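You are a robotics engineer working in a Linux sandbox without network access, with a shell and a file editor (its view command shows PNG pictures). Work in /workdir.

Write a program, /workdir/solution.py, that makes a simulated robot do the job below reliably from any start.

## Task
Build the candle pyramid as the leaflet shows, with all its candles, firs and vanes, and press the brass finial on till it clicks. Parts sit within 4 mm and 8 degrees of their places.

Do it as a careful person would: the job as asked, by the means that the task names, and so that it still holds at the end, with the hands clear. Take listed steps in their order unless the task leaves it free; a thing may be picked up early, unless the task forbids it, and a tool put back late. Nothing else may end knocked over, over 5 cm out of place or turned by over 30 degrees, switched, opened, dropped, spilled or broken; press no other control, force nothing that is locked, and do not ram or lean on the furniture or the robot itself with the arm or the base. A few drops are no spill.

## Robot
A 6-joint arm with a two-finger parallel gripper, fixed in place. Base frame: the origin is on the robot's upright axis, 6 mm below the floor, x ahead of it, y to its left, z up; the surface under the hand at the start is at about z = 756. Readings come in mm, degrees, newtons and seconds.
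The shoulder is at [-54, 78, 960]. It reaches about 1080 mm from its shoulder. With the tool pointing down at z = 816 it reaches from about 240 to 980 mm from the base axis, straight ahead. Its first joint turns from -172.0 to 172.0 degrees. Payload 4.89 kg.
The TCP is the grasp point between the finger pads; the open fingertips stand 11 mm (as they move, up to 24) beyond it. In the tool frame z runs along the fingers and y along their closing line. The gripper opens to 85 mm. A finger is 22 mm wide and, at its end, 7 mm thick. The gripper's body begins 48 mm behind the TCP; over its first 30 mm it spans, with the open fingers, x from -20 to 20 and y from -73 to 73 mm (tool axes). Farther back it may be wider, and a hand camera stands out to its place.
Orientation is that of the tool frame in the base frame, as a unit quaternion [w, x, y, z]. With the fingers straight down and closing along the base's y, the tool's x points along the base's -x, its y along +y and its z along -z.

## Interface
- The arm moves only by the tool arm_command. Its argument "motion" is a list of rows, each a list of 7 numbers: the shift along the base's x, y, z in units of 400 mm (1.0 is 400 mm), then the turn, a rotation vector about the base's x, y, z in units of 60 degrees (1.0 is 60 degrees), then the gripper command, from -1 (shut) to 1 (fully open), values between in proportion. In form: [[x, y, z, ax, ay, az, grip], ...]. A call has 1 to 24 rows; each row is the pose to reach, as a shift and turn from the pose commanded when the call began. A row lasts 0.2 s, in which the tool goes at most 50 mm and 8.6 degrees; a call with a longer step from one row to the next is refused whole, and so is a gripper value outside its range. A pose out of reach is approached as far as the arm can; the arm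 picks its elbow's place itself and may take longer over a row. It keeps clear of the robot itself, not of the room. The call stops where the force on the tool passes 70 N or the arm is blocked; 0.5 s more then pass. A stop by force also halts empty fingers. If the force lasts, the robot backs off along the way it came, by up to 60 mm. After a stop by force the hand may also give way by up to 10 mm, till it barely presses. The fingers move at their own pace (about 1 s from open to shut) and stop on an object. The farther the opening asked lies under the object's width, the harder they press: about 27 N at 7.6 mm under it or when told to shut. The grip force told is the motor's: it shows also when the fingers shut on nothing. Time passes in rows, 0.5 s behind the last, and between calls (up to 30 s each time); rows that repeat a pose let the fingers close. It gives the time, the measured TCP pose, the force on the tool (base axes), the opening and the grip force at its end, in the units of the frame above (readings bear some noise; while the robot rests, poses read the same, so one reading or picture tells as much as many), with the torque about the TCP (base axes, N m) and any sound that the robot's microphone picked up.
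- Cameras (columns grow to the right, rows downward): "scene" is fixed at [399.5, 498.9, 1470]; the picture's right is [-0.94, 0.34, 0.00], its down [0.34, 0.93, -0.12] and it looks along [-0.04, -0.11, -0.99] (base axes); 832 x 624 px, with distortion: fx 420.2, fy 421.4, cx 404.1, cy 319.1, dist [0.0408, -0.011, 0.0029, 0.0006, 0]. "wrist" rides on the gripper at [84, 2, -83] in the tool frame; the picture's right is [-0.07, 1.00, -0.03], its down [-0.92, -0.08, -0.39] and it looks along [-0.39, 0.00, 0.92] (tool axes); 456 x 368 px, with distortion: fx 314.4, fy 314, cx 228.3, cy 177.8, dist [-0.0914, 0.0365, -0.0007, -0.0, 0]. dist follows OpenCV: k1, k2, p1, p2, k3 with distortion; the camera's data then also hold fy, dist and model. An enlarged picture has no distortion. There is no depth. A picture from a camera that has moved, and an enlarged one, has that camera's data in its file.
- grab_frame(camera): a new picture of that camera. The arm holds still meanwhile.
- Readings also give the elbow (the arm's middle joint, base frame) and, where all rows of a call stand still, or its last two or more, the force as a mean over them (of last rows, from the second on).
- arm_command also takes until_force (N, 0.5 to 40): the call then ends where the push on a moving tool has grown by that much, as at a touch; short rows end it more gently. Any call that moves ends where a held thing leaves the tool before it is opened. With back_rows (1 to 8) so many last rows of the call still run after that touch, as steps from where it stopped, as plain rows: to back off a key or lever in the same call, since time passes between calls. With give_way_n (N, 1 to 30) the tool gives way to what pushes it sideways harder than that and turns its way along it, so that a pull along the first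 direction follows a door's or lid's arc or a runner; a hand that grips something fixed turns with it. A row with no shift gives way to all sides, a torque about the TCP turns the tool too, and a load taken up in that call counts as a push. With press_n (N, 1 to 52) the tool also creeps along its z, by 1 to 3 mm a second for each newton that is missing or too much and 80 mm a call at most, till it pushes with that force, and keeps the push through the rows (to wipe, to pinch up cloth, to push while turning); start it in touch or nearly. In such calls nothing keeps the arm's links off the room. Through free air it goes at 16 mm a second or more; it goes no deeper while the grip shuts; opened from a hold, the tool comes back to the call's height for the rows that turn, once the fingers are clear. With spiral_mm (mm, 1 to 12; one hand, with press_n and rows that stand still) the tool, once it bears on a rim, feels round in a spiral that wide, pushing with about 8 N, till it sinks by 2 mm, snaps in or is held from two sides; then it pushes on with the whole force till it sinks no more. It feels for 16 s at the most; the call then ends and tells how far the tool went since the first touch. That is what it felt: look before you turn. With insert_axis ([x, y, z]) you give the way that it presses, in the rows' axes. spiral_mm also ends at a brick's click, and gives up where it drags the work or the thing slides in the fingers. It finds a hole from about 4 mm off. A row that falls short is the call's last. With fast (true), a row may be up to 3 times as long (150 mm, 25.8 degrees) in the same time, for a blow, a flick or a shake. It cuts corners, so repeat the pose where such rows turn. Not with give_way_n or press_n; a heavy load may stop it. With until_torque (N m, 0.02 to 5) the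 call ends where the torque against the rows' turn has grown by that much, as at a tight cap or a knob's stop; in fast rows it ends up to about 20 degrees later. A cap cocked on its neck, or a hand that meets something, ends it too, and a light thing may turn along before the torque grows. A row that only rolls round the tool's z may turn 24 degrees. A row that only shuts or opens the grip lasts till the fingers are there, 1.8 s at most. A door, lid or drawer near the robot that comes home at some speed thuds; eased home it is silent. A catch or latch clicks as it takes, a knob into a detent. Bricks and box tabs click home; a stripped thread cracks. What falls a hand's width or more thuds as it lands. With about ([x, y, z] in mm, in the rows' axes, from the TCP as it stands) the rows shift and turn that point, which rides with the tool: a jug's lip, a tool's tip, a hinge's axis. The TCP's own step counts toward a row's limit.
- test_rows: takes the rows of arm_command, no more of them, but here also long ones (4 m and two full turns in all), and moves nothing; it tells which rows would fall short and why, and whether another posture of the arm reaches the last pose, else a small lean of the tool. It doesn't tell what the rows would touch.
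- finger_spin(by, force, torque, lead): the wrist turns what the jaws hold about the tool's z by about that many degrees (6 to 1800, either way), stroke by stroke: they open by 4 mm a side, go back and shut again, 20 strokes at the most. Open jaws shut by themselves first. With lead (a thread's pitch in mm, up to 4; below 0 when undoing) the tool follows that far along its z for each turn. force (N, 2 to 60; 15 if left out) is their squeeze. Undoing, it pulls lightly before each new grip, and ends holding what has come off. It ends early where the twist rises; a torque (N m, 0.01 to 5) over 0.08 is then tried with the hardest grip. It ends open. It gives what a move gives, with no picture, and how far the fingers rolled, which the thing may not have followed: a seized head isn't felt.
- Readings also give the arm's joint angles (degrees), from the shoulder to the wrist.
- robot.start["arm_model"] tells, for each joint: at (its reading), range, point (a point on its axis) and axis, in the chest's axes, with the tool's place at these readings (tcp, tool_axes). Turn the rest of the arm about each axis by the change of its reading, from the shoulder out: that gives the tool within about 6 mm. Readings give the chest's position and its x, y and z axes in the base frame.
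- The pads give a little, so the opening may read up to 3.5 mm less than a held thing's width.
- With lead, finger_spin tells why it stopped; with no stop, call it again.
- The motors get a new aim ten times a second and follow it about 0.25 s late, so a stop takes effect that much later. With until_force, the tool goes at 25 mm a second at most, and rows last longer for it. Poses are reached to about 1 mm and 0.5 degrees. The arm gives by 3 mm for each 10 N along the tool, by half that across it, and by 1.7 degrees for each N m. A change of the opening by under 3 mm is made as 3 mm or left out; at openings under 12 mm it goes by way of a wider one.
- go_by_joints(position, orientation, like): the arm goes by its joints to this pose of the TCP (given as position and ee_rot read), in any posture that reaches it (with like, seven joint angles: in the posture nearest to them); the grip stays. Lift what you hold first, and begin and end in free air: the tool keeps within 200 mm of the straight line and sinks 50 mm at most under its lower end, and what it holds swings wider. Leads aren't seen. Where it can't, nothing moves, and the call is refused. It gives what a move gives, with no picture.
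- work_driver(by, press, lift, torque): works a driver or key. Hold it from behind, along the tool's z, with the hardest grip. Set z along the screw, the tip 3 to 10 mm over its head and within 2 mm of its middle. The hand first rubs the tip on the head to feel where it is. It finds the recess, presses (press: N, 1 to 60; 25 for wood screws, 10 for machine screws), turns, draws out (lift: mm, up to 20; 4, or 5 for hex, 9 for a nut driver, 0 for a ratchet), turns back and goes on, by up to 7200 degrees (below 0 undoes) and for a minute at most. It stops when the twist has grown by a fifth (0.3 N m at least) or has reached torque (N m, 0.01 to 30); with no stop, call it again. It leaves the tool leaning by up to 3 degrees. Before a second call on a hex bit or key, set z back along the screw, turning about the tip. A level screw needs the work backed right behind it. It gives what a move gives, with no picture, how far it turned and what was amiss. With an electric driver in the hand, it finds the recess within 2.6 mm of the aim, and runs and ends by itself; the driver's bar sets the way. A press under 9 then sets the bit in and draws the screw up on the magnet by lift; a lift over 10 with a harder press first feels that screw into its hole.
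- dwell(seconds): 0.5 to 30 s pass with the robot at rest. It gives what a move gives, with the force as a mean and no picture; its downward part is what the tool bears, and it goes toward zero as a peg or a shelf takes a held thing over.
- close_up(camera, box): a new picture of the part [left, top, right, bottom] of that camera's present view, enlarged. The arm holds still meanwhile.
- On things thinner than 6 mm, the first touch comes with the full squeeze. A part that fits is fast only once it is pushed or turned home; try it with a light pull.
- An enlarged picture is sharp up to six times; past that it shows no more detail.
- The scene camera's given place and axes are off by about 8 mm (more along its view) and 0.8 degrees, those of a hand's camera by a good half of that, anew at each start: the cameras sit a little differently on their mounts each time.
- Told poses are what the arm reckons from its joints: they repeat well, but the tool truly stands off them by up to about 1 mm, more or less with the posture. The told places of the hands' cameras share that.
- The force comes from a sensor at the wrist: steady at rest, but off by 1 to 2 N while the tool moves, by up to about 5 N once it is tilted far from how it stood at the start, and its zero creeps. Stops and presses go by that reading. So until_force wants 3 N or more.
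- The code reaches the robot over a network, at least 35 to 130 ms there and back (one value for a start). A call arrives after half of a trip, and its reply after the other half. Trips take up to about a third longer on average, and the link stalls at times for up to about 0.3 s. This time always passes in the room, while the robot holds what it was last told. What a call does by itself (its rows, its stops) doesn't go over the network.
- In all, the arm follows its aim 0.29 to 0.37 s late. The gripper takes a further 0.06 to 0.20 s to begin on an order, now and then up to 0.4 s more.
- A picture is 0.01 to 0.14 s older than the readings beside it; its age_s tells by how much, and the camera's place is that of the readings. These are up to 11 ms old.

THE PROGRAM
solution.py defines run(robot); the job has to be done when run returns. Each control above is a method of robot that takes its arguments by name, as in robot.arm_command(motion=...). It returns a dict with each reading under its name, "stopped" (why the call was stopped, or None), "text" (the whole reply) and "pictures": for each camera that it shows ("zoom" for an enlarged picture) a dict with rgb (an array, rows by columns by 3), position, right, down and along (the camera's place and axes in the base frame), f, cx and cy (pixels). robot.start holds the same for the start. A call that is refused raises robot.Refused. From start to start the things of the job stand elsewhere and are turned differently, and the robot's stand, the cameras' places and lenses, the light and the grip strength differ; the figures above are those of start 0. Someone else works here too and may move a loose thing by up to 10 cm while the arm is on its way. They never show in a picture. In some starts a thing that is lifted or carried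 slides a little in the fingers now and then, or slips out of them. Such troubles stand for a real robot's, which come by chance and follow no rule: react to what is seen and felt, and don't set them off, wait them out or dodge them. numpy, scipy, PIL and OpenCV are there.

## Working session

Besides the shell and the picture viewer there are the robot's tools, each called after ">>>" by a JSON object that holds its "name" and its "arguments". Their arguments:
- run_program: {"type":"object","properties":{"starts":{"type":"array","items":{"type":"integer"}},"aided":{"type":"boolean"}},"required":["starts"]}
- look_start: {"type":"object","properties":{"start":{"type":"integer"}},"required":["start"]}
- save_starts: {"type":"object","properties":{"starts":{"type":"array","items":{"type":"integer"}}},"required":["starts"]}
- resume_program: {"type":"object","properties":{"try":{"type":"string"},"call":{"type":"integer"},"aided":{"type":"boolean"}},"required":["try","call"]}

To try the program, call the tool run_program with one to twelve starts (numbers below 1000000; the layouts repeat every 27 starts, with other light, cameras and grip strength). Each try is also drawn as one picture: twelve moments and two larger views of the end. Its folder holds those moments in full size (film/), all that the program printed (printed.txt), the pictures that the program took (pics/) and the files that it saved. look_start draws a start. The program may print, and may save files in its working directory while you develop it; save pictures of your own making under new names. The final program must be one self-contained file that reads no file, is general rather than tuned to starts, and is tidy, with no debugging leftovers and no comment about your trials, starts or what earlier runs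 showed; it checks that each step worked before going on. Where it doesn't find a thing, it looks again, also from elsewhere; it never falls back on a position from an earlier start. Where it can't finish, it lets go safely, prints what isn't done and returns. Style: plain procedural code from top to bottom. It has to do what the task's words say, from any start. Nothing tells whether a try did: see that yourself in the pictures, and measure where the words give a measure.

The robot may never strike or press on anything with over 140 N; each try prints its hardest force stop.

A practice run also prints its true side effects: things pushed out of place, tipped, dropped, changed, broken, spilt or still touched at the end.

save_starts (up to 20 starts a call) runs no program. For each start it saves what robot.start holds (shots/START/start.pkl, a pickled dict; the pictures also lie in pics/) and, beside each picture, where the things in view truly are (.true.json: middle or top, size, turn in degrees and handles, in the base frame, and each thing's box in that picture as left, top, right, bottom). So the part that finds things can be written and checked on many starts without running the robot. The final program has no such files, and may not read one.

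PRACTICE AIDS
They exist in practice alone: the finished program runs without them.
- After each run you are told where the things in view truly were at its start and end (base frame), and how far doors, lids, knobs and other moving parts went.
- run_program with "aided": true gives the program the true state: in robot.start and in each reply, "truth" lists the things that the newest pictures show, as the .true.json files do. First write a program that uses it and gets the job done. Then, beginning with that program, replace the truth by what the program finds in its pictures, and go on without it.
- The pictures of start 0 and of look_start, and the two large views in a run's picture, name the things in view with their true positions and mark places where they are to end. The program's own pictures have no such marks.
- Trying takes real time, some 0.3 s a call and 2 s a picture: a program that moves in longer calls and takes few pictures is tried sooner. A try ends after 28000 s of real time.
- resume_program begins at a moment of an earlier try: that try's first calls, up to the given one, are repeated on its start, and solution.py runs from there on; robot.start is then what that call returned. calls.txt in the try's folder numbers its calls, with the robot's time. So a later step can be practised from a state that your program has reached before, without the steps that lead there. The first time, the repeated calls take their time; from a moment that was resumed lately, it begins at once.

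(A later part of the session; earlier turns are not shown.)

```bash
cd /workdir; cat src/10_basics.py src/20_shapes.py src/30_robot.py src/35_clear.py
```

```text
"""Builds the candle pyramid: finds every part with the hand camera, plans a grasp, fits it and checks it."""
import functools
import itertools

import cv2
import numpy as np
from scipy.optimize import least_squares
from scipy.spatial import ConvexHull, cKDTree
from scipy.spatial.transform import Rotation

# Lengths are in mm and angles in degrees. A pose is a 4 x 4 matrix.
X, Y, Z = np.eye(3)
S = {}  # what is known of the robot and the work


# ---------------------------------------------------------------- poses

def shift(x=0.0, y=0.0, z=0.0):
    pose = np.eye(4)
    pose[:3, 3] = x, y, z
    return pose


def turn(vector):
    pose = np.eye(4)
    pose[:3, :3] = cv2.Rodrigues(np.radians(vector))[0]
    return pose


def inv(pose):
    return np.linalg.inv(pose)


def carry(pose, points):
    return np.asarray(points) @ pose[:3, :3].T + pose[:3, 3]


def norm(vectors):
    return np.sqrt((np.asarray(vectors) ** 2).sum(-1))


def unit(vectors):
    return vectors / np.maximum(norm(vectors), 1e-9)[..., None]


def wrap(angle, period=360):
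    return (angle + period / 2) % period - period / 2


def bearing(vector):
    return np.degrees(np.arctan2(vector[1], vector[0]))


def angle_between(a, b):
    return np.degrees(np.arccos(np.clip((unit(a) * unit(b)).sum(-1), -1, 1)))


def turn_between(a, b):
    return Rotation.from_matrix(b[:3, :3] @ a[:3, :3].T).as_rotvec(degrees=True)


def turn_about(point, vector):
    return shift(*point) @ turn(vector) @ shift(*-np.asarray(point))


def level(pose):
    """The pose with the same place and heading, stood upright."""
    return shift(*pose[:3, 3]) @ turn(Z * bearing(pose[:3, 0]))


def between(a, b, share):
    return shift(*(b[:3, 3] - a[:3, 3]) * share) @ turn_about(a[:3, 3], turn_between(a, b) * share) @ a


def line(a, b, step=45.0):
    """Poses from a (left out) straight to b, no farther apart than one row may go."""
    count = int(max(1, np.ceil(norm(b[:3, 3] - a[:3, 3]) / step), np.ceil(norm(turn_between(a, b)) / 8)))
    return [between(a, b, row / count) for row in range(1, count + 1)]


# ---------------------------------------------------------------- the arm's geometry

def read_arm(start):
    model = start["arm_model"]
    point, axis = np.array(model["point"]), np.array(model["axis"])
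    S["shoulder"] = point[0] + start["chest position"]
    S["offset"] = (point[5] - point[0]) @ axis[1]
    S["upper"], S["fore"] = norm(np.cross(point[[3, 4]] - point[[1, 3]], axis[1]))
    S["wrist"] = abs((point[6] - point[5]) @ axis[5])
    S["hand"] = (np.array(model["tcp"]) - point[5]) @ axis[6]
    S["limits"] = np.delete(model["range"], 2, axis=0)


def posture(poses):
    """Joint angles for tool poses (elbow up), the stretch that the arm has to spare, and the wrist's axes."""
    poses = np.asarray(poses).reshape(-1, 4, 4)
    x, z = poses[:, :3, 0], poses[:, :3, 2]
    centre = poses[:, :3, 3] - S["hand"] * z - S["shoulder"]
    pan = np.arctan2(centre[:, 1], centre[:, 0]) - np.arcsin(np.minimum(1, S["offset"] / norm(centre[:, :2])))
    ahead = np.c_[np.cos(pan), np.sin(pan), 0 * pan]
    side = np.cross(Z, ahead)
    link = unit(np.cross(side, z))
    joint = centre + S["wrist"] * link
    out, up = (joint * ahead).sum(1), joint[:, 2]
    span, a, b = np.hypot(out, up), S["upper"], S["fore"]
    elbow = np.arccos(np.clip((span ** 2 - a * a - b * b) / (2 * a * b), -1, 1))
    lift = np.arctan2(out, up) - np.arctan2(b * np.sin(elbow), a + b * np.cos(elbow))
    bend = lift + elbow - np.arctan2(link[:, 2], -(link * ahead).sum(1))
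    swing = np.arccos(np.clip((side * z).sum(1), -1, 1))
    roll = np.arctan2((np.cross(link, x) * z).sum(1), (link * x).sum(1))
    return np.degrees(np.c_[pan, lift, elbow, bend, swing, roll]), a + b - span, side, link


def pose_at(joints):
    pan, lift, elbow, bend, swing, roll = joints
    return (shift(*S["shoulder"]) @ turn(Z * pan) @ turn(Y * lift) @ shift(0, S["offset"], S["upper"])
            @ turn(Y * elbow) @ shift(z=S["fore"]) @ turn(-Y * bend) @ shift(x=S["wrist"])
            @ turn(X * (90 - swing)) @ turn(Y * 180) @ turn(Z * roll) @ shift(z=S["hand"]))


def reachable(poses, spare=1.0):
    joints, stretch, _, _ = posture(poses)
    inside = ((joints > S["limits"][:, 0] + 2) & (joints < S["limits"][:, 1] - 2)).all(1)
    unfolded = (joints[:, 2] < 152) & (joints[:, 1] > -40) & (abs(joints[:, 4] - 90) < 65)
    return inside & unfolded & (stretch >= spare)


def drawn_in(pose, spare):
    """The pose, moved level toward the robot as far as it takes to leave that much stretch to spare."""
    for _ in range(12):
        short = spare - posture(pose)[1][0]
        if short < 0.02:
            break
        pose = shift(*unit((S["shoulder"] - pose[:3, 3])[:2]) * short) @ pose
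    return pose


def sweep(a, b):
    """Poses from a (left out) to b with all joints turning evenly."""
    first, last = posture([a, b])[0]
    fine = np.array([pose_at(first + (last - first) * t) for t in np.linspace(0, 1, 13)])
    pace = max(max(norm(q[:3, 3] - p[:3, 3]) / 45, norm(turn_between(p, q)) / 7.8) for p, q in zip(fine, fine[1:]))
    count = max(1, int(np.ceil(12 * pace)))
    return [pose_at(first + (last - first) * t) for t in np.arange(1, count) / count] + [b]


# ---------------------------------------------------------------- shapes

def circle(radius, x=0.0, y=0.0):
    angles = np.radians(np.arange(0, 360, 7.5))
    return np.c_[np.cos(angles), np.sin(angles)] * radius + [x, y]


def oblong(x0, x1, y0, y1):
    return np.array([[x0, y0], [x1, y0], [x1, y1], [x0, y1]], float)


def rounded(length, width, radius):
    corners = oblong(length / 2 - radius, radius - length / 2, width / 2 - radius, radius - width / 2)
    return np.vstack([np.roll(circle(radius, *corner), -12 * k, 0)[:13:2] for k, corner in enumerate(corners)])


def ring(outline, z):
    return np.c_[outline, np.full(len(outline), z)]


def prism(outline, bottom, top):
    """A solid is a stack of rings."""
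    return np.array([ring(outline, bottom), ring(outline, top)])


def lathe(profile, x=0.0, y=0.0):
    return np.array([ring(circle(radius, x, y), z) for radius, z in profile])


def spread(starts, ends, step):
    """Points spread evenly over line segments, the segment of each and the length that it stands for."""
    counts = np.ceil(norm(ends - starts) / step).astype(int)
    which = np.repeat(np.arange(len(starts)), counts)
    share = (np.arange(len(which)) - (counts.cumsum() - counts)[which] + 0.5) / counts[which]
    return starts[which] + (ends - starts)[which] * share[:, None], which, norm(ends - starts)[which] / counts[which]


def solid_edges(rings):
    """All edges of a solid: their ends and the normals of the two faces that meet there."""
    onward = np.roll(rings, -1, 1)
    walls = unit(np.cross((onward - rings)[:-1], np.diff(rings, axis=0)))
    lid = np.broadcast_to(unit(np.cross(rings[0], onward[0]).sum(0)), rings[:1].shape)
    faces = np.vstack([-lid, walls, lid])
    return np.vstack([np.stack([rings, onward, faces[:-1], faces[1:]], 2).reshape(-1, 4, 3),
                      np.stack([rings[:-1], rings[1:], walls, np.roll(walls, 1, 1)], 2).swapaxes(0, 1).reshape(-1, 4, 3)])


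def make_shape(solids, holes=(), scale=1.0, step=1.0):
    """Edge points to fit to pictures, convex pieces that hide things, and skin points to keep clear of."""
    solids = [solid * scale for solid in solids]
    edges = [solid_edges(solid) for solid in solids]
    plain = sum(map(len, edges))
    for rim in holes:
        onward = np.roll(rim, -1, 0)
        facing_out = np.broadcast_to(unit(np.cross(rim, onward).sum(0)), rim.shape)
        edges.append(np.stack([rim * scale, onward * scale, facing_out, facing_out], 1))
    edges = np.vstack(edges)
    points, which, lengths = spread(edges[:, 0], edges[:, 1], step)
    planes, skin = [], []
    for solid in solids:
        solid = solid[:, ::3 if solid.shape[1] == 48 and np.ptp(solid[..., 0]) < 40 else 1]
        for pair in zip(solid, solid[1:]):
            if norm(pair[0].mean(0) - pair[1].mean(0)) > 1.6:
                planes.append(np.unique(ConvexHull(np.vstack(pair)).equations.round(4), axis=0))
        closed = np.vstack([0 * solid[:1] + solid[0].mean(0), solid, 0 * solid[:1] + solid[-1].mean(0)])
        for low, high in zip(closed, closed[1:]):
            for share in np.linspace(0, 1, 2 + int(norm(high - low).max() / (2 * step))):
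                hoop = low + (high - low) * share
                skin += [hoop, spread(hoop, np.roll(hoop, -1, 0), 2 * step)[0]]
    skin = np.vstack(skin)
    skin = skin[np.unique(np.floor(skin / (3 * step)), axis=0, return_index=True)[1]]
    corners = np.vstack([solid.reshape(-1, 3) for solid in solids])
    corners = corners[ConvexHull(corners).vertices]
    middle = (corners.min(0) + corners.max(0)) / 2
    return {"points": points, "lengths": lengths, "along": unit(edges[:, 1] - edges[:, 0])[which],
            "faces": edges[which, 2:], "sharp": (angle_between(edges[:, 2], edges[:, 3]) > 35)[which],
            "rim": which >= plain, "planes": np.vstack(planes), "pieces": np.cumsum([0, *map(len, planes[:-1])]),
            "skin": skin, "corners": corners, "middle": middle, "radius": norm(corners - middle).max()}


# The kit at its full size; the base tells the size of the one on the table.
CUPS = [(94, 48), (-94, 48), (94, -48), (-94, -48)]
POSTS = [(68, 0), (-68, 0)]
FIR_SEATS = [turn(Z * angle) @ shift(35, 0, 8) for angle in (0, 120, 240)]
VANE_SEATS = [turn(Z * angle) @ shift(23, 0, 16) for angle in (0, 180, 60, 240, 120, 300)]
RACKS = {"vane rack": (290, 36, 15), "fir rack": (140, 26, 7.6), "candle rack": (171, 28, 15.3),
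         "pillar rack": (150, 28, 14)}
PILLAR = [(4.3, 0), (5.5, 1.5), (5.5, 15), (9.5, 15), (9.5, 29), (5.9, 33), (8.5, 39), (5.9, 44.5), (9, 53)]
PROFILES = {
    "cup": [(16, 0), (16, 0.6), (9.8, 0.6), (9.8, 14.1)],
    "pin": [(12.7, 0), (12.7, 3), (3, 3), (3, 13.6), (1.8, 15)],
    "candle": [(5.5, 0), (7, 1.5), (7, 69.6), (3, 74.1), (0.7, 74.1), (0.7, 81.1)],
    "turntable": [(50, 0), (50, 8), (10.5, 8), (10.5, 34)],
    "fir": [(1.7, 0), (3, 1.3), (3, 7), (11.5, 7), (11.5, 19), (6.5, 28), (9.5, 28), (4, 40), (6.8, 40), (0.6, 55)],
    "shaft": [(3.5, 0), (5, 1.5), (5, 47.6), (7.5, 50), (7.5, 70), (5, 72), (5, 115), (3, 115), (3, 142), (2.2, 143)],
    "pillar": PILLAR + [(radius, 130 - z) for radius, z in PILLAR[::-1]],
    "hub": [(31.8, 0), (31.8, 16)],
    "finial": [(9, 0), (9, 23.9), (3.9, 29.1), (0.6, 36)],
}
BLADE = [(20.9, 8), (82.6, 20), (88.1, 16.9), (93.8, 2.2)]
ROUND = ("candle", "fir", "shaft", "pillar", "finial")
LYING = dict.fromkeys(ROUND, 90) | {"fir": 103}  # how far a round part is tipped when it lies
VANE_ROLL = -30  # how a loose vane comes to rest about its length
# Colours as log(red / green) and log(blue / green): the palest and the deepest shade, and the tolerance.
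COLOURS = {"red": ((1.4, 0), (2.2, 0.3), 0.55), "green": ((-0.5, -0.45), (-0.8, -0.7), 0.3),
           "white": ((0, 0), (0.02, -0.04), 0.12), "orange": ((0.37, -0.38), (0.72, -0.72), 0.22),
           "pale": ((0.05, -0.24), (0.2, -0.52), 0.15), "honey": ((0.15, -0.42), (0.6, -0.85), 0.22),
           "brass": ((0.2, -0.85), (0.45, -2), 0.4), "brown": ((0.28, -0.22), (0.5, -0.42), 0.2),
           "blue": ((-0.06, 0.1), (-0.3, 0.4), 0.12)}
PAINT = {"candle": "red", "fir": "green", "turntable": "white", "shaft": "honey", "vane": "pale", "finial": "brass",
         "leaflet": "white", **dict.fromkeys(RACKS, "brown"),
         **dict.fromkeys(("base", "pillar", "crossbar", "hub"), "orange")}
FAINT = {"finial": 0.6, "fir": 0.8, "pillar": 0.8}  # the share of their edges that show
STEPS = {"candle": 4, "turntable": 1, "fir": 3, "shaft": 1, "pillar": 2, "crossbar": 1, "hub": 1, "vane": 6, "finial": 1}
PERIOD = {"turntable": 120, "hub": 60, "crossbar": 180, **dict.fromkeys(RACKS, 180)}
MAT, MAT_BORDER, MAT_THICKNESS, BASE_THICKNESS = (359, 164), 7, 8, 18


def kit_solids():
    """For each kind of thing, its solids and the rims of its holes."""
    square = ring(oblong(-1, 1, -1, 1) * 3.33, 0)
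    hub_holes = [ring(circle(3.35), 16)] + [carry(seat, square) for seat in VANE_SEATS]
    kit = {kind: ([lathe(PROFILES[kind])], []) for kind in ("candle", "fir", "shaft", "pillar")}
    kit["base"] = ([prism(rounded(229.6, 137.8, 16), -17, 0), lathe(PROFILES["pin"])]
                   + [lathe(PROFILES["cup"], *cup) for cup in CUPS],
                   [ring(circle(5.8, *post), 0) for post in POSTS] + [ring(circle(7.3, *cup), 14.1) for cup in CUPS])
    kit["turntable"] = ([lathe(PROFILES["turntable"])],
                        [ring(circle(5.15), 34)] + [carry(seat, ring(circle(3.25), 0)) for seat in FIR_SEATS])
    kit["crossbar"] = ([prism(rounded(167.7, 25.8, 11.7), 0, 12)],
                       [ring(circle(5.2), 12)] + [ring(circle(5.7, *post), 12) for post in POSTS])
    kit["hub"] = ([lathe(PROFILES["hub"])], hub_holes)
    kit["vane"] = ([prism(oblong(-4.2, 30.4, -5.9, 5.9), 0, 10), prism(oblong(-3, 3, -3, 3), -10.4, 0),
                    carry(shift(z=5) @ turn(X * 27.5), prism([(x, -y) for x, y in BLADE] + BLADE[::-1], -1, 1))], [])
    kit["finial"] = ([lathe(PROFILES["finial"])], [ring(circle(3.3), 0)[::-1]])
    for kind, (length, width, height) in RACKS.items():
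        kit[kind] = ([prism(rounded(length, width, 4), 0, height)], [])
    return kit


def make_shapes(scale):
    S["scale"] = scale
    S["shapes"] = {kind: make_shape(solids, holes, scale) for kind, (solids, holes) in kit_solids().items()}
    S["shapes"]["leaflet"] = make_shape([prism(oblong(-202, 202, 0, 290), -3, 0)], step=3)


def fingertip(width):
    """How far the fingertips stand beyond the TCP at this opening."""
    return np.sqrt(57.15 ** 2 - (width / 2 - 6) ** 2) - 33.15


def finger_boxes(width):
    """Pad, its support and the links of the finger on the tool's +y side, each as its low and its high corner."""
    y, z = width / 2, fingertip(width)
    return np.array([[(-11, y, z - 37.5), (11, y + 7, z)], [(-7.5, y + 7, z - 40), (7.5, y + 13.5, z - 6.5)],
                     [(-14, y + 1, z - 60), (14, y + 25, z - 37)], [(-19, y + 1, -95), (19, y + 42, z - 43)]])


@functools.cache
def hand_shape(width):
    boxes = [prism(oblong(low[0] - 1, high[0] + 1, low[1] - 0.6, high[1] + 1), low[2], high[2] + 1)
             for low, high in finger_boxes(width)]
    return make_shape(boxes + [carry(turn(Z * 180), box) for box in boxes], step=20)


def new_thing(kind, pose):
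    return {"kind": kind, "pose": pose, "shape": S["shapes"][kind], "built": False}


def middle_of(thing):
    return carry(thing["pose"], thing["shape"]["middle"])


def corners_of(thing):
    return carry(thing["pose"], thing["shape"]["corners"])


def others(*left_out):
    return [thing for thing in S["things"] if all(thing is not one for one in left_out)]


def depth_in(thing, points):
    """How deep the points lie inside the thing; outside it this is negative."""
    shape = thing["shape"]
    heights = carry(inv(thing["pose"]), points) @ shape["planes"][:, :3].T + shape["planes"][:, 3]
    return -np.maximum.reduceat(heights, shape["pieces"], 1).min(1)


# ---------------------------------------------------------------- moving and taking pictures

class Mishap(Exception):
    """A step did not go as planned."""


def note(reply):
    """Keeps the readings of a reply."""
    tool = shift(*reply["position"])
    tool[:3, :3] = Rotation.from_quat(np.roll(reply["ee_rot"], -1)).as_matrix()
    S.update(tool=tool, width=reply["grip_width"], force=np.array(reply.get("mean force", reply["force"])))
    S["clicked"] |= any(sound in reply.get("heard", "") for sound in ("snap", "click"))
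    if S["held"]:
        S["held"]["pose"] = tool @ S["held"]["in hand"]
    return reply


def move(path, rest=1, touching=False, **options):
    """Moves the tool through the poses. The reply's "stopped" says why, if it did not get to the end.

    Rows count from the pose last commanded, the aim. In free air the aim is drawn toward the measured pose.
    """
    path = list(path) + [path[-1]] * rest
    for part in np.array_split(np.array(path), -(-len(path) // 24)):
        rows = [[*(pose[:3, 3] - S["aim"][:3, 3]) / 400, *turn_between(S["aim"], pose) / 60, S["grip"] / 42.5 - 1]
                for pose in part]
        try:
            reply = note(S["robot"].arm_command(motion=np.round(rows, 7).tolist(), **options))
        except S["robot"].Refused as refusal:
            raise Mishap(f"a move was refused ({refusal})") from refusal
        if "out of reach" in reply["text"]:
            reply["stopped"] = reply["stopped"] or "out of reach"
        log_reply(reply, options, part[-1], touching)  #DEV
        S["aim"] = between(part[-1], S["tool"], 1 if reply["stopped"] else 0 if touching else 0.3)
        if S["held"] and S["width"] < S["grip"] + 1.5:
            raise Mishap(f"a {forget(S['held'])} slipped out of the fingers")
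        if reply["stopped"]:
            break
    return reply


def set_grip(opening, rest=1):
    S["grip"] = float(np.clip(opening, 0, 85))
    move([S["aim"]], rest, touching=True)


def creep(goal, step, force):
    """Moves straight to the pose in short rows. Tells whether it touched something on the way."""
    return bool(move(line(S["aim"], goal, step), 1, until_force=force)["stopped"])


def camera_pose(picture):
    pose = shift(*picture["position"])
    pose[:3, :3] = Rotation.from_matrix(np.c_[picture["right"], picture["down"], picture["along"]]).as_matrix()
    return pose


def snap(points=None, margin=0.0, camera="wrist"):
    """A picture without distortion, enlarged to show the points and a margin (mm) round them."""
    lens = S["lenses"][camera]
    size = np.array(lens["rgb"].shape[1::-1], float)
    low, high, depth = 0 * size, size, 330
    if points is not None:
        local = carry(inv(S["tool"] @ S["mount"]), points)
        depth = np.maximum(local[:, 2:], 30)
        flat = np.clip(local[:, :2] / depth, -1.2, 1.2)
        spots = flat * (1 + lens["dist"][0] * norm(flat)[:, None] ** 2) * lens["f"] + [lens["cx"], lens["cy"]]
        pad = margin * lens["f"] / depth
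        low, high = np.clip((spots - pad).min(0), 0, size), np.clip((spots + pad).max(0), 0, size)
        half = size * max(((high - low) / size).max(), 1 / 6) / 2
        middle = np.clip((low + high) / 2, half, size - half)
        low, high = middle - half, middle + half
    picture = S["robot"].close_up(camera=camera, box=[int(round(k)) for k in (*low, *high)])["pictures"]["zoom"]
    view = {"rgb": picture["rgb"], "f": picture["f"], "centre": np.array([picture["cx"], picture["cy"]]),
            "eye": camera_pose(picture), "distance": np.mean(depth)}
    if camera == "wrist":
        tool = view["eye"] @ inv(S["told mount"])
        view.update(tool=tool, eye=tool @ S["mount"], width=S["width"])
    return view


def project(view, points):
    local = carry(inv(view["eye"]), points)
    return local[..., :2] / np.maximum(local[..., 2:], 1) * view["f"] + view["centre"], local[..., 2]


def in_picture(view, spots, border=3):
    return ((spots > border) & (spots < np.array(view["rgb"].shape[1::-1]) - 1 - border)).all(-1)


def sample(image, spots):
    """The image's values at an array of pixel places with two leading axes."""
    return cv2.remap(image, spots.astype(np.float32), None, cv2.INTER_LINEAR, borderMode=cv2.BORDER_REPLICATE)


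def pointing_down(yaw):
    return turn(Z * yaw) @ turn(Y * 180)


def viewpoint(target, distance, yaw, lean=(0, 0), aside=0.0):
    """A tool pose from which the hand camera has the target in its free upper middle; it leans out where need be."""
    ray = S["mount"][:3, :3] @ unit(np.array([aside, -0.12, 1]))
    upright = pointing_down(yaw) @ turn([*lean, 0])
    sight = upright[:3, :3] @ ray
    eye = target - sight * distance
    for _ in range(30):
        wanted = unit(target - eye)
        tool = turn(unit(np.cross(sight, wanted)) * angle_between(sight, wanted)) @ upright
        tool[:3, 3] = eye - carry(tool, S["mount"][:3, 3])
        short = 20 - posture(tool)[1][0]
        if short < 2:
            break
        eye = eye + unit((S["shoulder"] - eye) * [1, 1, 0]) * short * 0.6
    return tool


# ---------------------------------------------------------------- keeping clear

@functools.cache
def hand_boxes(width):
    """Boxes round the +y half of the hand: finger, palm, body, plug, the camera and its strut."""
    x, _, z = S["mount"][:3, 3]
    body = [[(-a, 0, -160), (a, b, -89)] for a, b in ((38, 19), (31, 31), (19, 38))]
    return np.vstack([finger_boxes(width), body, [[(-20, 0, -95), (20, 32, -48)], [(-59, 0, -127), (0, 18, -81)],
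                                                  [(x - 17, 0, z - 36), (x + 28, 20, z + 7)],
                                                  [(0, 0, z - 55), (x + 10, 14, z - 8)]]])


@functools.cache
def hand_corners(width):
    corners = np.array([corner for box in hand_boxes(width) for corner in itertools.product(*box.T)])
    return np.vstack([corners, corners * [1, -1, 1]])


def beyond_mat(points):
    """How far outside the mat's edge the points lie; over the mat this is negative."""
    return (abs(carry(inv(S["ground"]), points)[..., :2]) - np.array(MAT) * S["scale"]).max(-1)


def over_ground(points):
    return points[..., 2] - S["ground"][2, 3] + MAT_THICKNESS * S["scale"] * (beyond_mat(points) > 2)


def obstacles(*left_out):
    """Points on all known things and on the mat's edge."""
    rim = ring(oblong(-1, 1, -1, 1) * MAT * S["scale"], 0)
    return np.vstack([carry(S["ground"], spread(rim, np.roll(rim, -1, 0), 3)[0])]
                     + [carry(thing["pose"], thing["shape"]["skin"]) for thing in others(*left_out)])


def gap(tool, width, points, enough=12.0):
    """The least distance from the hand to the points, up to what is enough."""
    boxes, local = hand_boxes(round(width)), carry(inv(tool), points)
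    local[:, 1] = abs(local[:, 1])
    near = local[((local > boxes[:, 0].min(0) - enough) & (local < boxes[:, 1].max(0) + enough)).all(1)]
    near = near[(near[:, 2] < enough - 70) | (abs(near[:, 0]) < 20 + enough), None]
    return norm(near - np.clip(near, boxes[:, 0], boxes[:, 1])).min(initial=enough)


def arm_gap(tool, points):
    """The least distance from the wrist and the forearm to the points."""
    (joints,), _, (side,), (link,) = posture(tool)
    wrist = carry(tool, -Z * S["hand"])
    elbow = S["shoulder"] + carry(turn(Z * joints[0]) @ turn(Y * joints[1]), Z * S["upper"])
    chain = np.array([carry(tool, -Z * 180), wrist, wrist + S["wrist"] * link, wrist + S["wrist"] * link - 127 * side, elbow])
    offsets, ways = points[points[:, 2] > chain[:, 2].min() - 90, None] - chain[:-1], np.diff(chain, axis=0)
    shares = np.clip((offsets * ways).sum(-1) / norm(ways) ** 2, 0, 1)
    return norm(offsets - shares[..., None] * ways).min(initial=90) - 55


def way_out(tool):
    """The steepest way up on which what is between the open fingers does not meet them."""
    return unit(Z - tool[2, 1] * tool[:3, 1])


def climb(pose, height, way=Z):
    """Poses from this one upward; they draw in where the arm would not reach."""
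    spare = min(8.0, posture(pose)[1][0])
    return [drawn_in(shift(*way * rise) @ pose, spare) for rise in np.linspace(0, height, 1 + int(np.ceil(height / 28)))]


def load():
    """Points on what is held, in the tool's frame."""
    return carry(S["held"]["in hand"], S["held"]["shape"]["skin"][::7]) if S["held"] else np.zeros((1, 3))


def is_clear(tool, tree, room=12.0):
    """Whether the hand, the arm and what is held keep that far from the tree's points."""
    return (gap(tool, S["width"], tree.data, room) >= room and arm_gap(tool, tree.data) >= room
            and tree.query(carry(tool, load()), distance_upper_bound=room)[0].min() >= room)


def route(goal):
    """A path up, over and down to the goal that keeps the hand, the arm and what is held off all known things."""
    if not S["things"]:
        return sweep(S["aim"], goal)
    hull, tree = np.vstack([hand_corners(round(S["width"])), load()]), cKDTree(obstacles(S["held"]))
    floor = max([S["ground"][2, 3] + 20] + [corners_of(thing)[:, 2].max() for thing in loose(*STEPS) if not S["held"]])
    for height in floor + np.arange(10, 300, 15):
        up, down = (climb(end, max(0, height - carry(end, hull)[:, 2].min())) for end in (S["aim"], goal))
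        over = sweep(up[-1], down[-1])
        if all(is_clear(pose, tree) for a, b in zip(up[-1:] + over, over) for pose in line(a, b, 20)):
            return up[1:] + up[1:][-1:] + over + down[1:][-1:] + down[-2::-1]
    return None


def travel(goal):
    """Goes to the pose by a clear route and tells whether it got there."""
    path = route(goal) if reachable(goal)[0] else None
    return bool(path) and not move(path)["stopped"]


def travel_to_first(goals, room):
    """Goes to the first of the poses that is in reach and has that much room round it. Tells whether it did."""
    tree = cKDTree(obstacles(S["held"]))
    for goal in goals:
        if reachable(goal)[0] and is_clear(goal, tree, room):
            return travel(goal)
    return False
```

```bash
cd /workdir; cat src/60_plan.py src/70_places.py src/72_push.py
```

```text
# ---------------------------------------------------------------- planning grasps

# Where each part may be held: x and z in its own frame, how far the closing line is rolled from its y about its x,
# and how far it is then swung about its z.
HOLDS = {"candle": [(0, 54, 0, 0)], "turntable": [(0, 22, 0, swing) for swing in range(0, 120, 15)],
         "fir": [(0, 13, 0, 0)], "shaft": [(0, 98, 0, 0), (0, 60, 0, 0)], "pillar": [(0, 85, 0, 0), (0, 107, 0, 0)],
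         "crossbar": [(x, 6, 0, 0) for x in (0, 25, -25, 50, -50, 70, -70)],
         "hub": [(0, 8, 0, swing) for swing in range(0, 60, 15)],
         "vane": [(6.5, 5, 0, 0), (6.5, 5, 180, 0), (16, 5, 90, 0), (16, 5, 270, 0), (0, -7, 180, 90)],
         "finial": [(0, 15, 0, 0), (0, 15, 90, 0)]}
SKEWS = {"vane": (0, 15, -15), "crossbar": (0, 7, -7, 14, -14)}  # how far the pads may stand askew on flat sides
PITCHES = [45, -45, 55, -55, *range(-70, 71, 10)]  # how the hand may lean about the closing line
DEPTHS = (-6, -4.5, -3, -1.5, 0, 1.2, 2.5, 4, 5.5, 10, 18)  # how far the fingertips may go past the hold
PLAY = 6.5  # how much wider than a part the fingers open


def pinch(points, aside, depth):
    """Where along y pads close on the points when their tips go this deep, and a cost for how poorly they hold."""
    between = points[(abs(points[:, 0] - aside) < 11) & (points[:, 2] < depth) & (points[:, 2] > depth - 37.5)]
    low, high = between[:, 1].min(initial=99), between[:, 1].max(initial=-99)
    if not 5 < high - low < 75:
        return low, high, np.inf
    patches = [between[abs(between[:, 1] - side) < 0.04] for side in (low, high)]
    length = max(norm(np.ptp(patch, axis=0)) for patch in patches)
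    bites = np.array([depth - patch[:, 2].min() for patch in patches])
    return low, high, 50 / length + (16 / (bites + 0.5)).sum() if length > 1.8 and bites.max() > 1.2 else np.inf


@functools.cache
def grasps(kind):
    """Ways to hold a part: the tool's pose in the part's frame and the width there, as it is taken and once the pads
    have set it square, and a cost."""
    shape, found = S["shapes"][kind], []
    surface = np.vstack([shape["points"], make_shape(*kit_solids()[kind], S["scale"], 0.3)["skin"]])
    for (x, z, roll, swing), skew, pitch in itertools.product(HOLDS[kind], SKEWS.get(kind, [0]), PITCHES):
        if kind not in ROUND and z > 0 and abs(pitch) > (45 if kind == "crossbar" else 30):
            continue
        frame, square = (shift(x * S["scale"], 0, z * S["scale"]) @ turn(Z * swing) @ turn(X * (roll + extra))
                         @ turn(Y * (180 + pitch)) for extra in (skew, 0))
        local = carry(inv(frame), surface)
        for aside, depth in itertools.product((0, 6, -6) if kind in ROUND or z < 0 else [0], DEPTHS):
            low, high, cost = pinch(local, aside, depth)
            if cost == np.inf:
                continue
            taken = held = {"tool": frame @ shift(aside, (low + high) / 2, depth - fingertip(high - low)), "width": high - low}
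            if skew:
                low, high, _ = pinch(carry(inv(square), surface), aside, max(depth, -3))
                held = {"tool": square @ shift(aside, (low + high) / 2, depth - fingertip(high - low)), "width": high - low}
            if gap(taken["tool"], taken["width"] + PLAY, shape["skin"]) > (0.5 if roll else 2):
                cost += 0.3 * abs(aside) + 0.25 * abs(x) + 0.8 * abs(skew) + 0.03 * max(0, pitch)
                for flip in (0, 180) if kind == "vane" else [0]:
                    found.append({"taken": dict(taken, tool=taken["tool"] @ turn(Z * flip)), "cost": cost + flip / 36,
                                  "held": dict(held, tool=held["tool"] @ turn(Z * flip))})
    return found


def alike(kind):
    """The turns of a part that leave it looking the same."""
    turns = np.array([turn(Z * spin) for spin in range(0, 360, 15 if kind in ROUND else PERIOD.get(kind, 360))])
    if kind in ("pillar", "crossbar"):
        return np.vstack([turns, turns @ turn_about(S["shapes"][kind]["middle"], X * 180)])
    return turns


def strain(tools):
    """A cost for each tool pose from its lean and from the arm's posture; infinite where the arm can't take it."""
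    lean, (joints, stretch, _, _) = angle_between(tools[:, :3, 2], -Z), posture(tools)
    cost = (0.2 * lean + 0.002 * lean ** 2 + 0.004 * abs(joints[:, 5]) + 0.3 * np.maximum(0, joints[:, 2] - 140)
            + 0.1 * np.maximum(0, 25 - stretch))
    allowed = reachable(tools, 3) & reachable(shift(z=20) @ tools, 3) & (lean < 58) & (abs(joints[:, 5]) < 168)
    return np.where(allowed, cost, np.inf)


def crowding(tool, width, points, limit):
    """A cost for how closely the hand passes other things at a grasp and on its way there."""
    corners = carry(tool, np.vstack([hand_corners(round(width)), hand_corners(round(width + PLAY))]))
    tight = over_ground(corners).min()
    if tight < 1:
        return np.inf
    points = points[points[:, 2] > corners[:, 2].min() - 2.5]
    beside, room = points[points[:, 2] > corners[:, 2].min()], 10.0
    tight = min(tight, gap(tool, width, points, 2.5), gap(tool, width + PLAY, points, 2.5))
    for rise in (0, 12, 28, 50, 80, 120):
        pose = drawn_in(shift(*way_out(tool) * rise) @ tool, 5) if rise > 30 else shift(*way_out(tool) * rise) @ tool
        room = gap(pose, width + PLAY, beside, room)
        cost = 4 * (2.5 - tight) + 0.17 * (10 - room) ** 2
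        if tight < 0.9 or room < 1.3 or cost > limit:
            return np.inf
    return cost if arm_gap(tool, beside) > 15 else np.inf


def best_pose(poses, grasp, points, limit=np.inf):
    """The cost and the index of that pose of a part in which this grasp is easiest."""
    tools, best = poses @ grasp["tool"], (np.inf, None)
    costs = strain(tools) + S["dice"].random(len(tools)) * min(3 * S["setbacks"], 8)
    for k in np.argsort(costs):
        if costs[k] < limit:
            total = costs[k] + crowding(tools[k], grasp["width"], points, limit - costs[k])
            if total < limit:
                best, limit = (total, k), total - 0.3
    return best


def near_obstacles(thing, poses):
    points = obstacles(thing)
    distance = cKDTree(poses[:, :2, 3]).query(points[:, :2])[0]
    return points[distance < thing["shape"]["radius"] + 70 + 2 * np.maximum(0, points[:, 2] - poses[:, 2, 3].min())]


def plan(thing, start, places, limit=np.inf, any_will_do=False):
    """The cheapest way to take the thing in the start pose and bring it to one of the places, or None."""
    if not len(places):
        return None
    turns = alike(thing["kind"])
    starts, ends = start @ turns, np.vstack([place @ turns for place in places])
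    here, there, best = near_obstacles(thing, starts), near_obstacles(thing, ends), None
    options = [(strain(starts @ grasp["taken"]["tool"]).min(), grasp) for grasp in grasps(thing["kind"]) if grasp["cost"] < limit]
    options = [(grasp["cost"] + strain(ends @ grasp["held"]["tool"]).min(), first, grasp)
               for first, grasp in options if first + grasp["cost"] < limit]
    for least, _, grasp in sorted(options, key=lambda option: option[0] + option[1]):
        taking, first = best_pose(starts, grasp["taken"], here, limit - least) if least < limit else (np.inf, None)
        if first is not None:
            putting, last = best_pose(ends, grasp["held"], there, limit - grasp["cost"] - taking)
            if last is not None:
                best = {"taken": turns[first] @ grasp["taken"]["tool"], "held": turns[first] @ grasp["held"]["tool"],
                        "widths": (grasp["held"]["width"], grasp["taken"]["width"]), "place": last // len(turns),
                        "cost": grasp["cost"] + taking + putting}
                limit = 0 if any_will_do else best["cost"] - 1
    return best


# ---------------------------------------------------------------- where the parts go

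# For each part: the part that carries it, its seats on that part and how deep it goes on or in.
SEATS = {"candle": ("base", [shift(*cup) for cup in CUPS], 14),
         "turntable": ("base", [shift(z=3)], 12),
         "fir": ("turntable", [seat @ shift(z=-7) for seat in FIR_SEATS], 7),
         "shaft": ("turntable", [shift(z=15.8)], 18),
         "pillar": ("base", [shift(*post, -15) for post in POSTS], 15),
         "crossbar": ("base", [shift(z=100)], 62),
         "hub": ("shaft", [shift(z=115)], 28),
         "vane": ("hub", VANE_SEATS, 10),
         "finial": ("shaft", [shift(z=131)], 12)}
ROTOR_ROOM = 185  # from this far off the pyramid's axis the hand gets down past the vanes


def built(*kinds):
    return [thing for thing in S["things"] if thing["kind"] in kinds and thing["built"]]


def loose(*kinds):
    return [thing for thing in S["things"] if thing["kind"] in kinds and not thing["built"]]


def true_seat(kind, number):
    """A seat's pose, leaning as the part that carries it does."""
    carrier, seats, _ = SEATS[kind]
    return built(carrier)[0]["pose"] @ shift(*seats[number][:3, 3] * (S["scale"] - 1)) @ seats[number]


def seat_pose(kind, number):
    """The upright pose to which a part is brought."""
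    pose = level(true_seat(kind, number))
    if kind != "vane":
        pose[:3, :3] = S["base"]["pose"][:3, :3]
    if kind == "crossbar":
        left, right = sorted((top_of(pillar) for pillar in built("pillar")), key=lambda top: top @ pose[:3, 0])
        pose = shift(*true_seat("hub", 0)[:2, 3], pose[2, 3]) @ turn(Z * bearing(right - left))
    if kind in ("hub", "finial"):
        pose[:2, 3] = top_of(built("shaft")[0])[:2]
    return pose


def top_of(thing):
    """The upper end of a round part's axis."""
    return max(carry(thing["pose"], [0 * Z, 2 * thing["shape"]["middle"]]), key=lambda end: end[2])


def free_seats(kind):
    return [number for number in range(STEPS[kind]) if all(thing["seat"] != number for thing in built(kind))]


def free_spots(thing, rest):
    """Roomy places on the mat, clear of the pyramid's vanes, to put a thing down so that it rests in the given way."""
    tree = cKDTree(obstacles(thing)[:, :2])
    rest = shift(*-carry(rest, thing["shape"]["middle"])[:2]) @ rest
    outline = thing["shape"]["skin"][::len(thing["shape"]["skin"]) // 30]
    places = np.array([S["ground"] @ shift(u, v) for u in range(-300, 301, 15) for v in range(-135, 136, 15)])
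    in_reach = reachable([shift(*place[:3, 3] + 30 * Z) @ pointing_down(facing(place[:3, 3])) for place in places], 50)
    upright, spots = thing["kind"] in ROUND and rest[2, 2] > 0.99, []
    for yaw in [0] if upright else range(0, 360, 30):
        poses = places @ turn(Z * yaw) @ rest
        room = np.array([tree.query(carry(pose, outline)[:, :2])[0].min() for pose in poses]) * in_reach
        if thing["kind"] == "finial":
            room *= norm(places[:, :2, 3] - S["base"]["pose"][:2, 3]) > ROTOR_ROOM + 10
        for _ in range(6 if upright else 2):
            if room.max() > 12:
                spots.append(poses[room.argmax()])
                room *= norm(places[:, :2, 3] - places[room.argmax(), :2, 3]) > 50
    return spots


def plan_to_spot(thing, spots):
    """A plan to put the thing down on one of the spots, if need be from a little above it; or None."""
    for rise in (0, 4, 9):
        found = plan(thing, thing["pose"], [shift(z=rise) @ spot for spot in spots])
        if found:
            return dict(found, spot=shift(z=rise) @ spots[found["place"]])
    return None


def plan_relay(thing, goals, limit):
    """A plan to lay the thing where it can be taken anew and brought to one of the goals at that cost; or None."""
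    kind = thing["kind"]
    rest = lying_vane(VANE_ROLL) if kind == "vane" else resting(kind, turn(Y * LYING.get(kind, 0)))
    return plan_to_spot(thing, [spot for spot in free_spots(thing, rest) if plan(thing, spot, goals, limit - 4, True)])


def plan_roll(vane):
    """A plan to roll a vane that lies on its side or its back part of the way over; or None."""
    off = wrap(np.degrees(np.arctan2(vane["pose"][2, 1], vane["pose"][2, 2])) - VANE_ROLL + 20) - 20
    for share in (0.2, 0.4) if abs(off) > 25 else ():
        found = plan_to_spot(vane, free_spots(vane, lying_vane(VANE_ROLL + off * share)))
        if found:
            return found
    return None


def plan_part(thing):
    """A plan that brings the part to a free seat, else to a spot on the way; None if it can't be taken.

    The finial is first stood up on the mat, since the hand can't lean over the vanes.
    """
    kind, free = thing["kind"], free_seats(thing["kind"])
    balancing = [number for number in free if kind == "vane" and number ^ 1 not in free]
    easy, hard = (30, 45) if kind == "crossbar" else (50, 140)
    found = plan(thing, thing["pose"], [seat_pose(kind, number) for number in balancing], easy)
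    if found:
        return dict(found, seat=balancing[found["place"]])
    standing_up = kind == "finial" and (free_seats("vane") or thing["pose"][2, 2] < 0.95)
    goals = free_spots(thing, np.eye(4)) if standing_up else [seat_pose(kind, number) for number in free]
    for limit in (easy + 3 * S["setbacks"], hard):
        found = plan(thing, thing["pose"], goals, limit)
        if found:
            return dict(found, spot=goals[found["place"]]) if standing_up else dict(found, seat=free[found["place"]])
        found = plan_relay(thing, goals, limit) if limit == hard or not thing.get("laid") else None
        if found:
            return found
    return plan_roll(thing) if kind == "vane" else None


# ---------------------------------------------------------------- making room by pushing

EASY_REACH = 880  # how far from the shoulder the hand can still point any way


def ease(pose, kind, points):
    """How well a part in this pose lies for taking: the room round its best hold, less for being far off."""
    holds = carry(pose, [(x * S["scale"], 0, z * S["scale"]) for x, z, _, _ in HOLDS[kind] if z > 0])
    room = norm((points[points[:, 2] > holds[:, 2].min() - 4, None] - holds)[..., :2]).min(0, initial=38)
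    return (room - 0.3 * np.maximum(0, norm((holds - S["shoulder"])[:, :2]) - EASY_REACH)).max()


def pushed(thing, point, way, length):
    """The poses that a thing goes through, every 5 mm, while a fingertip pushes that point of it along the ground."""
    pose, middle, poses = thing["pose"], middle_of(thing), []
    footprint = norm((carry(pose, thing["shape"]["skin"]) - middle)[:, :2]).mean()
    for _ in range(0, length, 5):
        lever = np.cross(Z, point - middle)
        step = shift(*way * 5) @ turn_about(point, Z * np.degrees(5 * lever @ way / (footprint ** 2 + lever @ lever)))
        pose, middle, point = step @ pose, carry(step, middle), carry(step, point)
        poses.append(pose)
    return poses


def pushes(mover, part):
    """Pushes on the mover, which is the part or a rack beside it, with what each gains for taking the part."""
    outline = corners_of(mover)[ConvexHull(corners_of(mover)[:, :2]).vertices] * [1, 1, 0]
    points, sides, _ = spread(outline, np.roll(outline, -1, 0), 15)
    in_way, fixed = near_obstacles(mover, mover["pose"][None]), obstacles(mover, part)
    fixed = fixed[norm(fixed - middle_of(part)) < part["shape"]["radius"] + 110]

    def worth(pose):
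        if mover is part:
            return ease(pose, part["kind"], fixed)
        return ease(part["pose"], part["kind"], carry(pose, mover["shape"]["skin"])) - 0.5 * at_first

    at_first = 0 if mover is part else ease(part["pose"], part["kind"], carry(mover["pose"], mover["shape"]["skin"])) - 12
    now, off_mat = worth(mover["pose"]) + 0.5 * at_first, max(0, beyond_mat(middle_of(mover)) + 15)
    for point, way in zip(points, np.cross(Z, unit(np.roll(outline, -1, 0) - outline))[sides]):
        for count, pose in enumerate(pushed(mover, point, way, 70 if mover["kind"] == "crossbar" else 25), 1):
            if (depth_in(dict(mover, pose=pose), in_way).max(initial=0) > 2.5
                    or beyond_mat(carry(pose, mover["shape"]["middle"])) > off_mat
                    or norm(turn_between(mover["pose"], pose)) > (35 if mover is part else 12)):
                break
            yield {"gain": worth(pose) - now - 0.3 * count, "mover": mover, "point": point, "way": way,
                   "length": 5 * count + 3, "result": pose}


def pushing_pose(push):
    """The pose of the shut hand, 3 mm short of the thing, from which it can make this push; or None."""
    mover, point, way = push["mover"], push["point"], push["way"]
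    own = carry(mover["pose"], np.vstack([mover["shape"]["skin"], mover["shape"]["points"]]))
    points, outward = near_obstacles(mover, mover["pose"][None]), unit((point - S["shoulder"]) * [1, 1, 0])
    for height, lean, spin in itertools.product((2 - MAT_THICKNESS * S["scale"], 2, 9), range(0, 45, 8), (0, 180, 90, 270)):
        tool = turn(np.cross(outward, Z) * lean) @ pointing_down(bearing(way) + spin) @ shift(z=-fingertip(0))
        tool = shift(*point[:2], S["ground"][2, 3] + height - carry(tool, hand_corners(round(PLAY)))[:, 2].min()) @ tool
        if strain(np.array([shift(*-way * 8) @ tool]))[0] < np.inf:
            start = next((shift(*-way * back) @ tool for back in range(8, 45) if gap(shift(*-way * back) @ tool, 0, own) > 2.5), tool)
            path = np.array([shift(*way * done) @ start for done in np.linspace(0, push["length"], 5)])
            bites = 0 < gap(start, 0, own - 2.5 * Z) < min(gap(start, 0, own) + 1.7, 5.5)
            if bites and strain(path).max() < np.inf and all(crowding(pose, 0, points, 20) < 20 for pose in path):
                return start
    return None


def plan_push(part):
    """A push on the part or on a rack that hems it in, after which the part lies better for taking; or None."""
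    racks = [rack for rack in loose(*RACKS) if not rack.get("pushes") and depth_in(rack, corners_of(part)).max() > -20]
    itself = [part] * (part.get("pushes", 0) < 4 and (part["kind"] not in ROUND or abs(part["pose"][2, 2]) < 0.9))
    for movers in (racks, itself) if part["kind"] in ROUND else (itself, racks):
        options = [push for mover in movers for push in pushes(mover, part) if push["gain"] > 2]
        for push in sorted(options, key=lambda option: -option["gain"]):
            start = pushing_pose(push)
            if start is not None:
                return dict(push, start=start)
    return None
```

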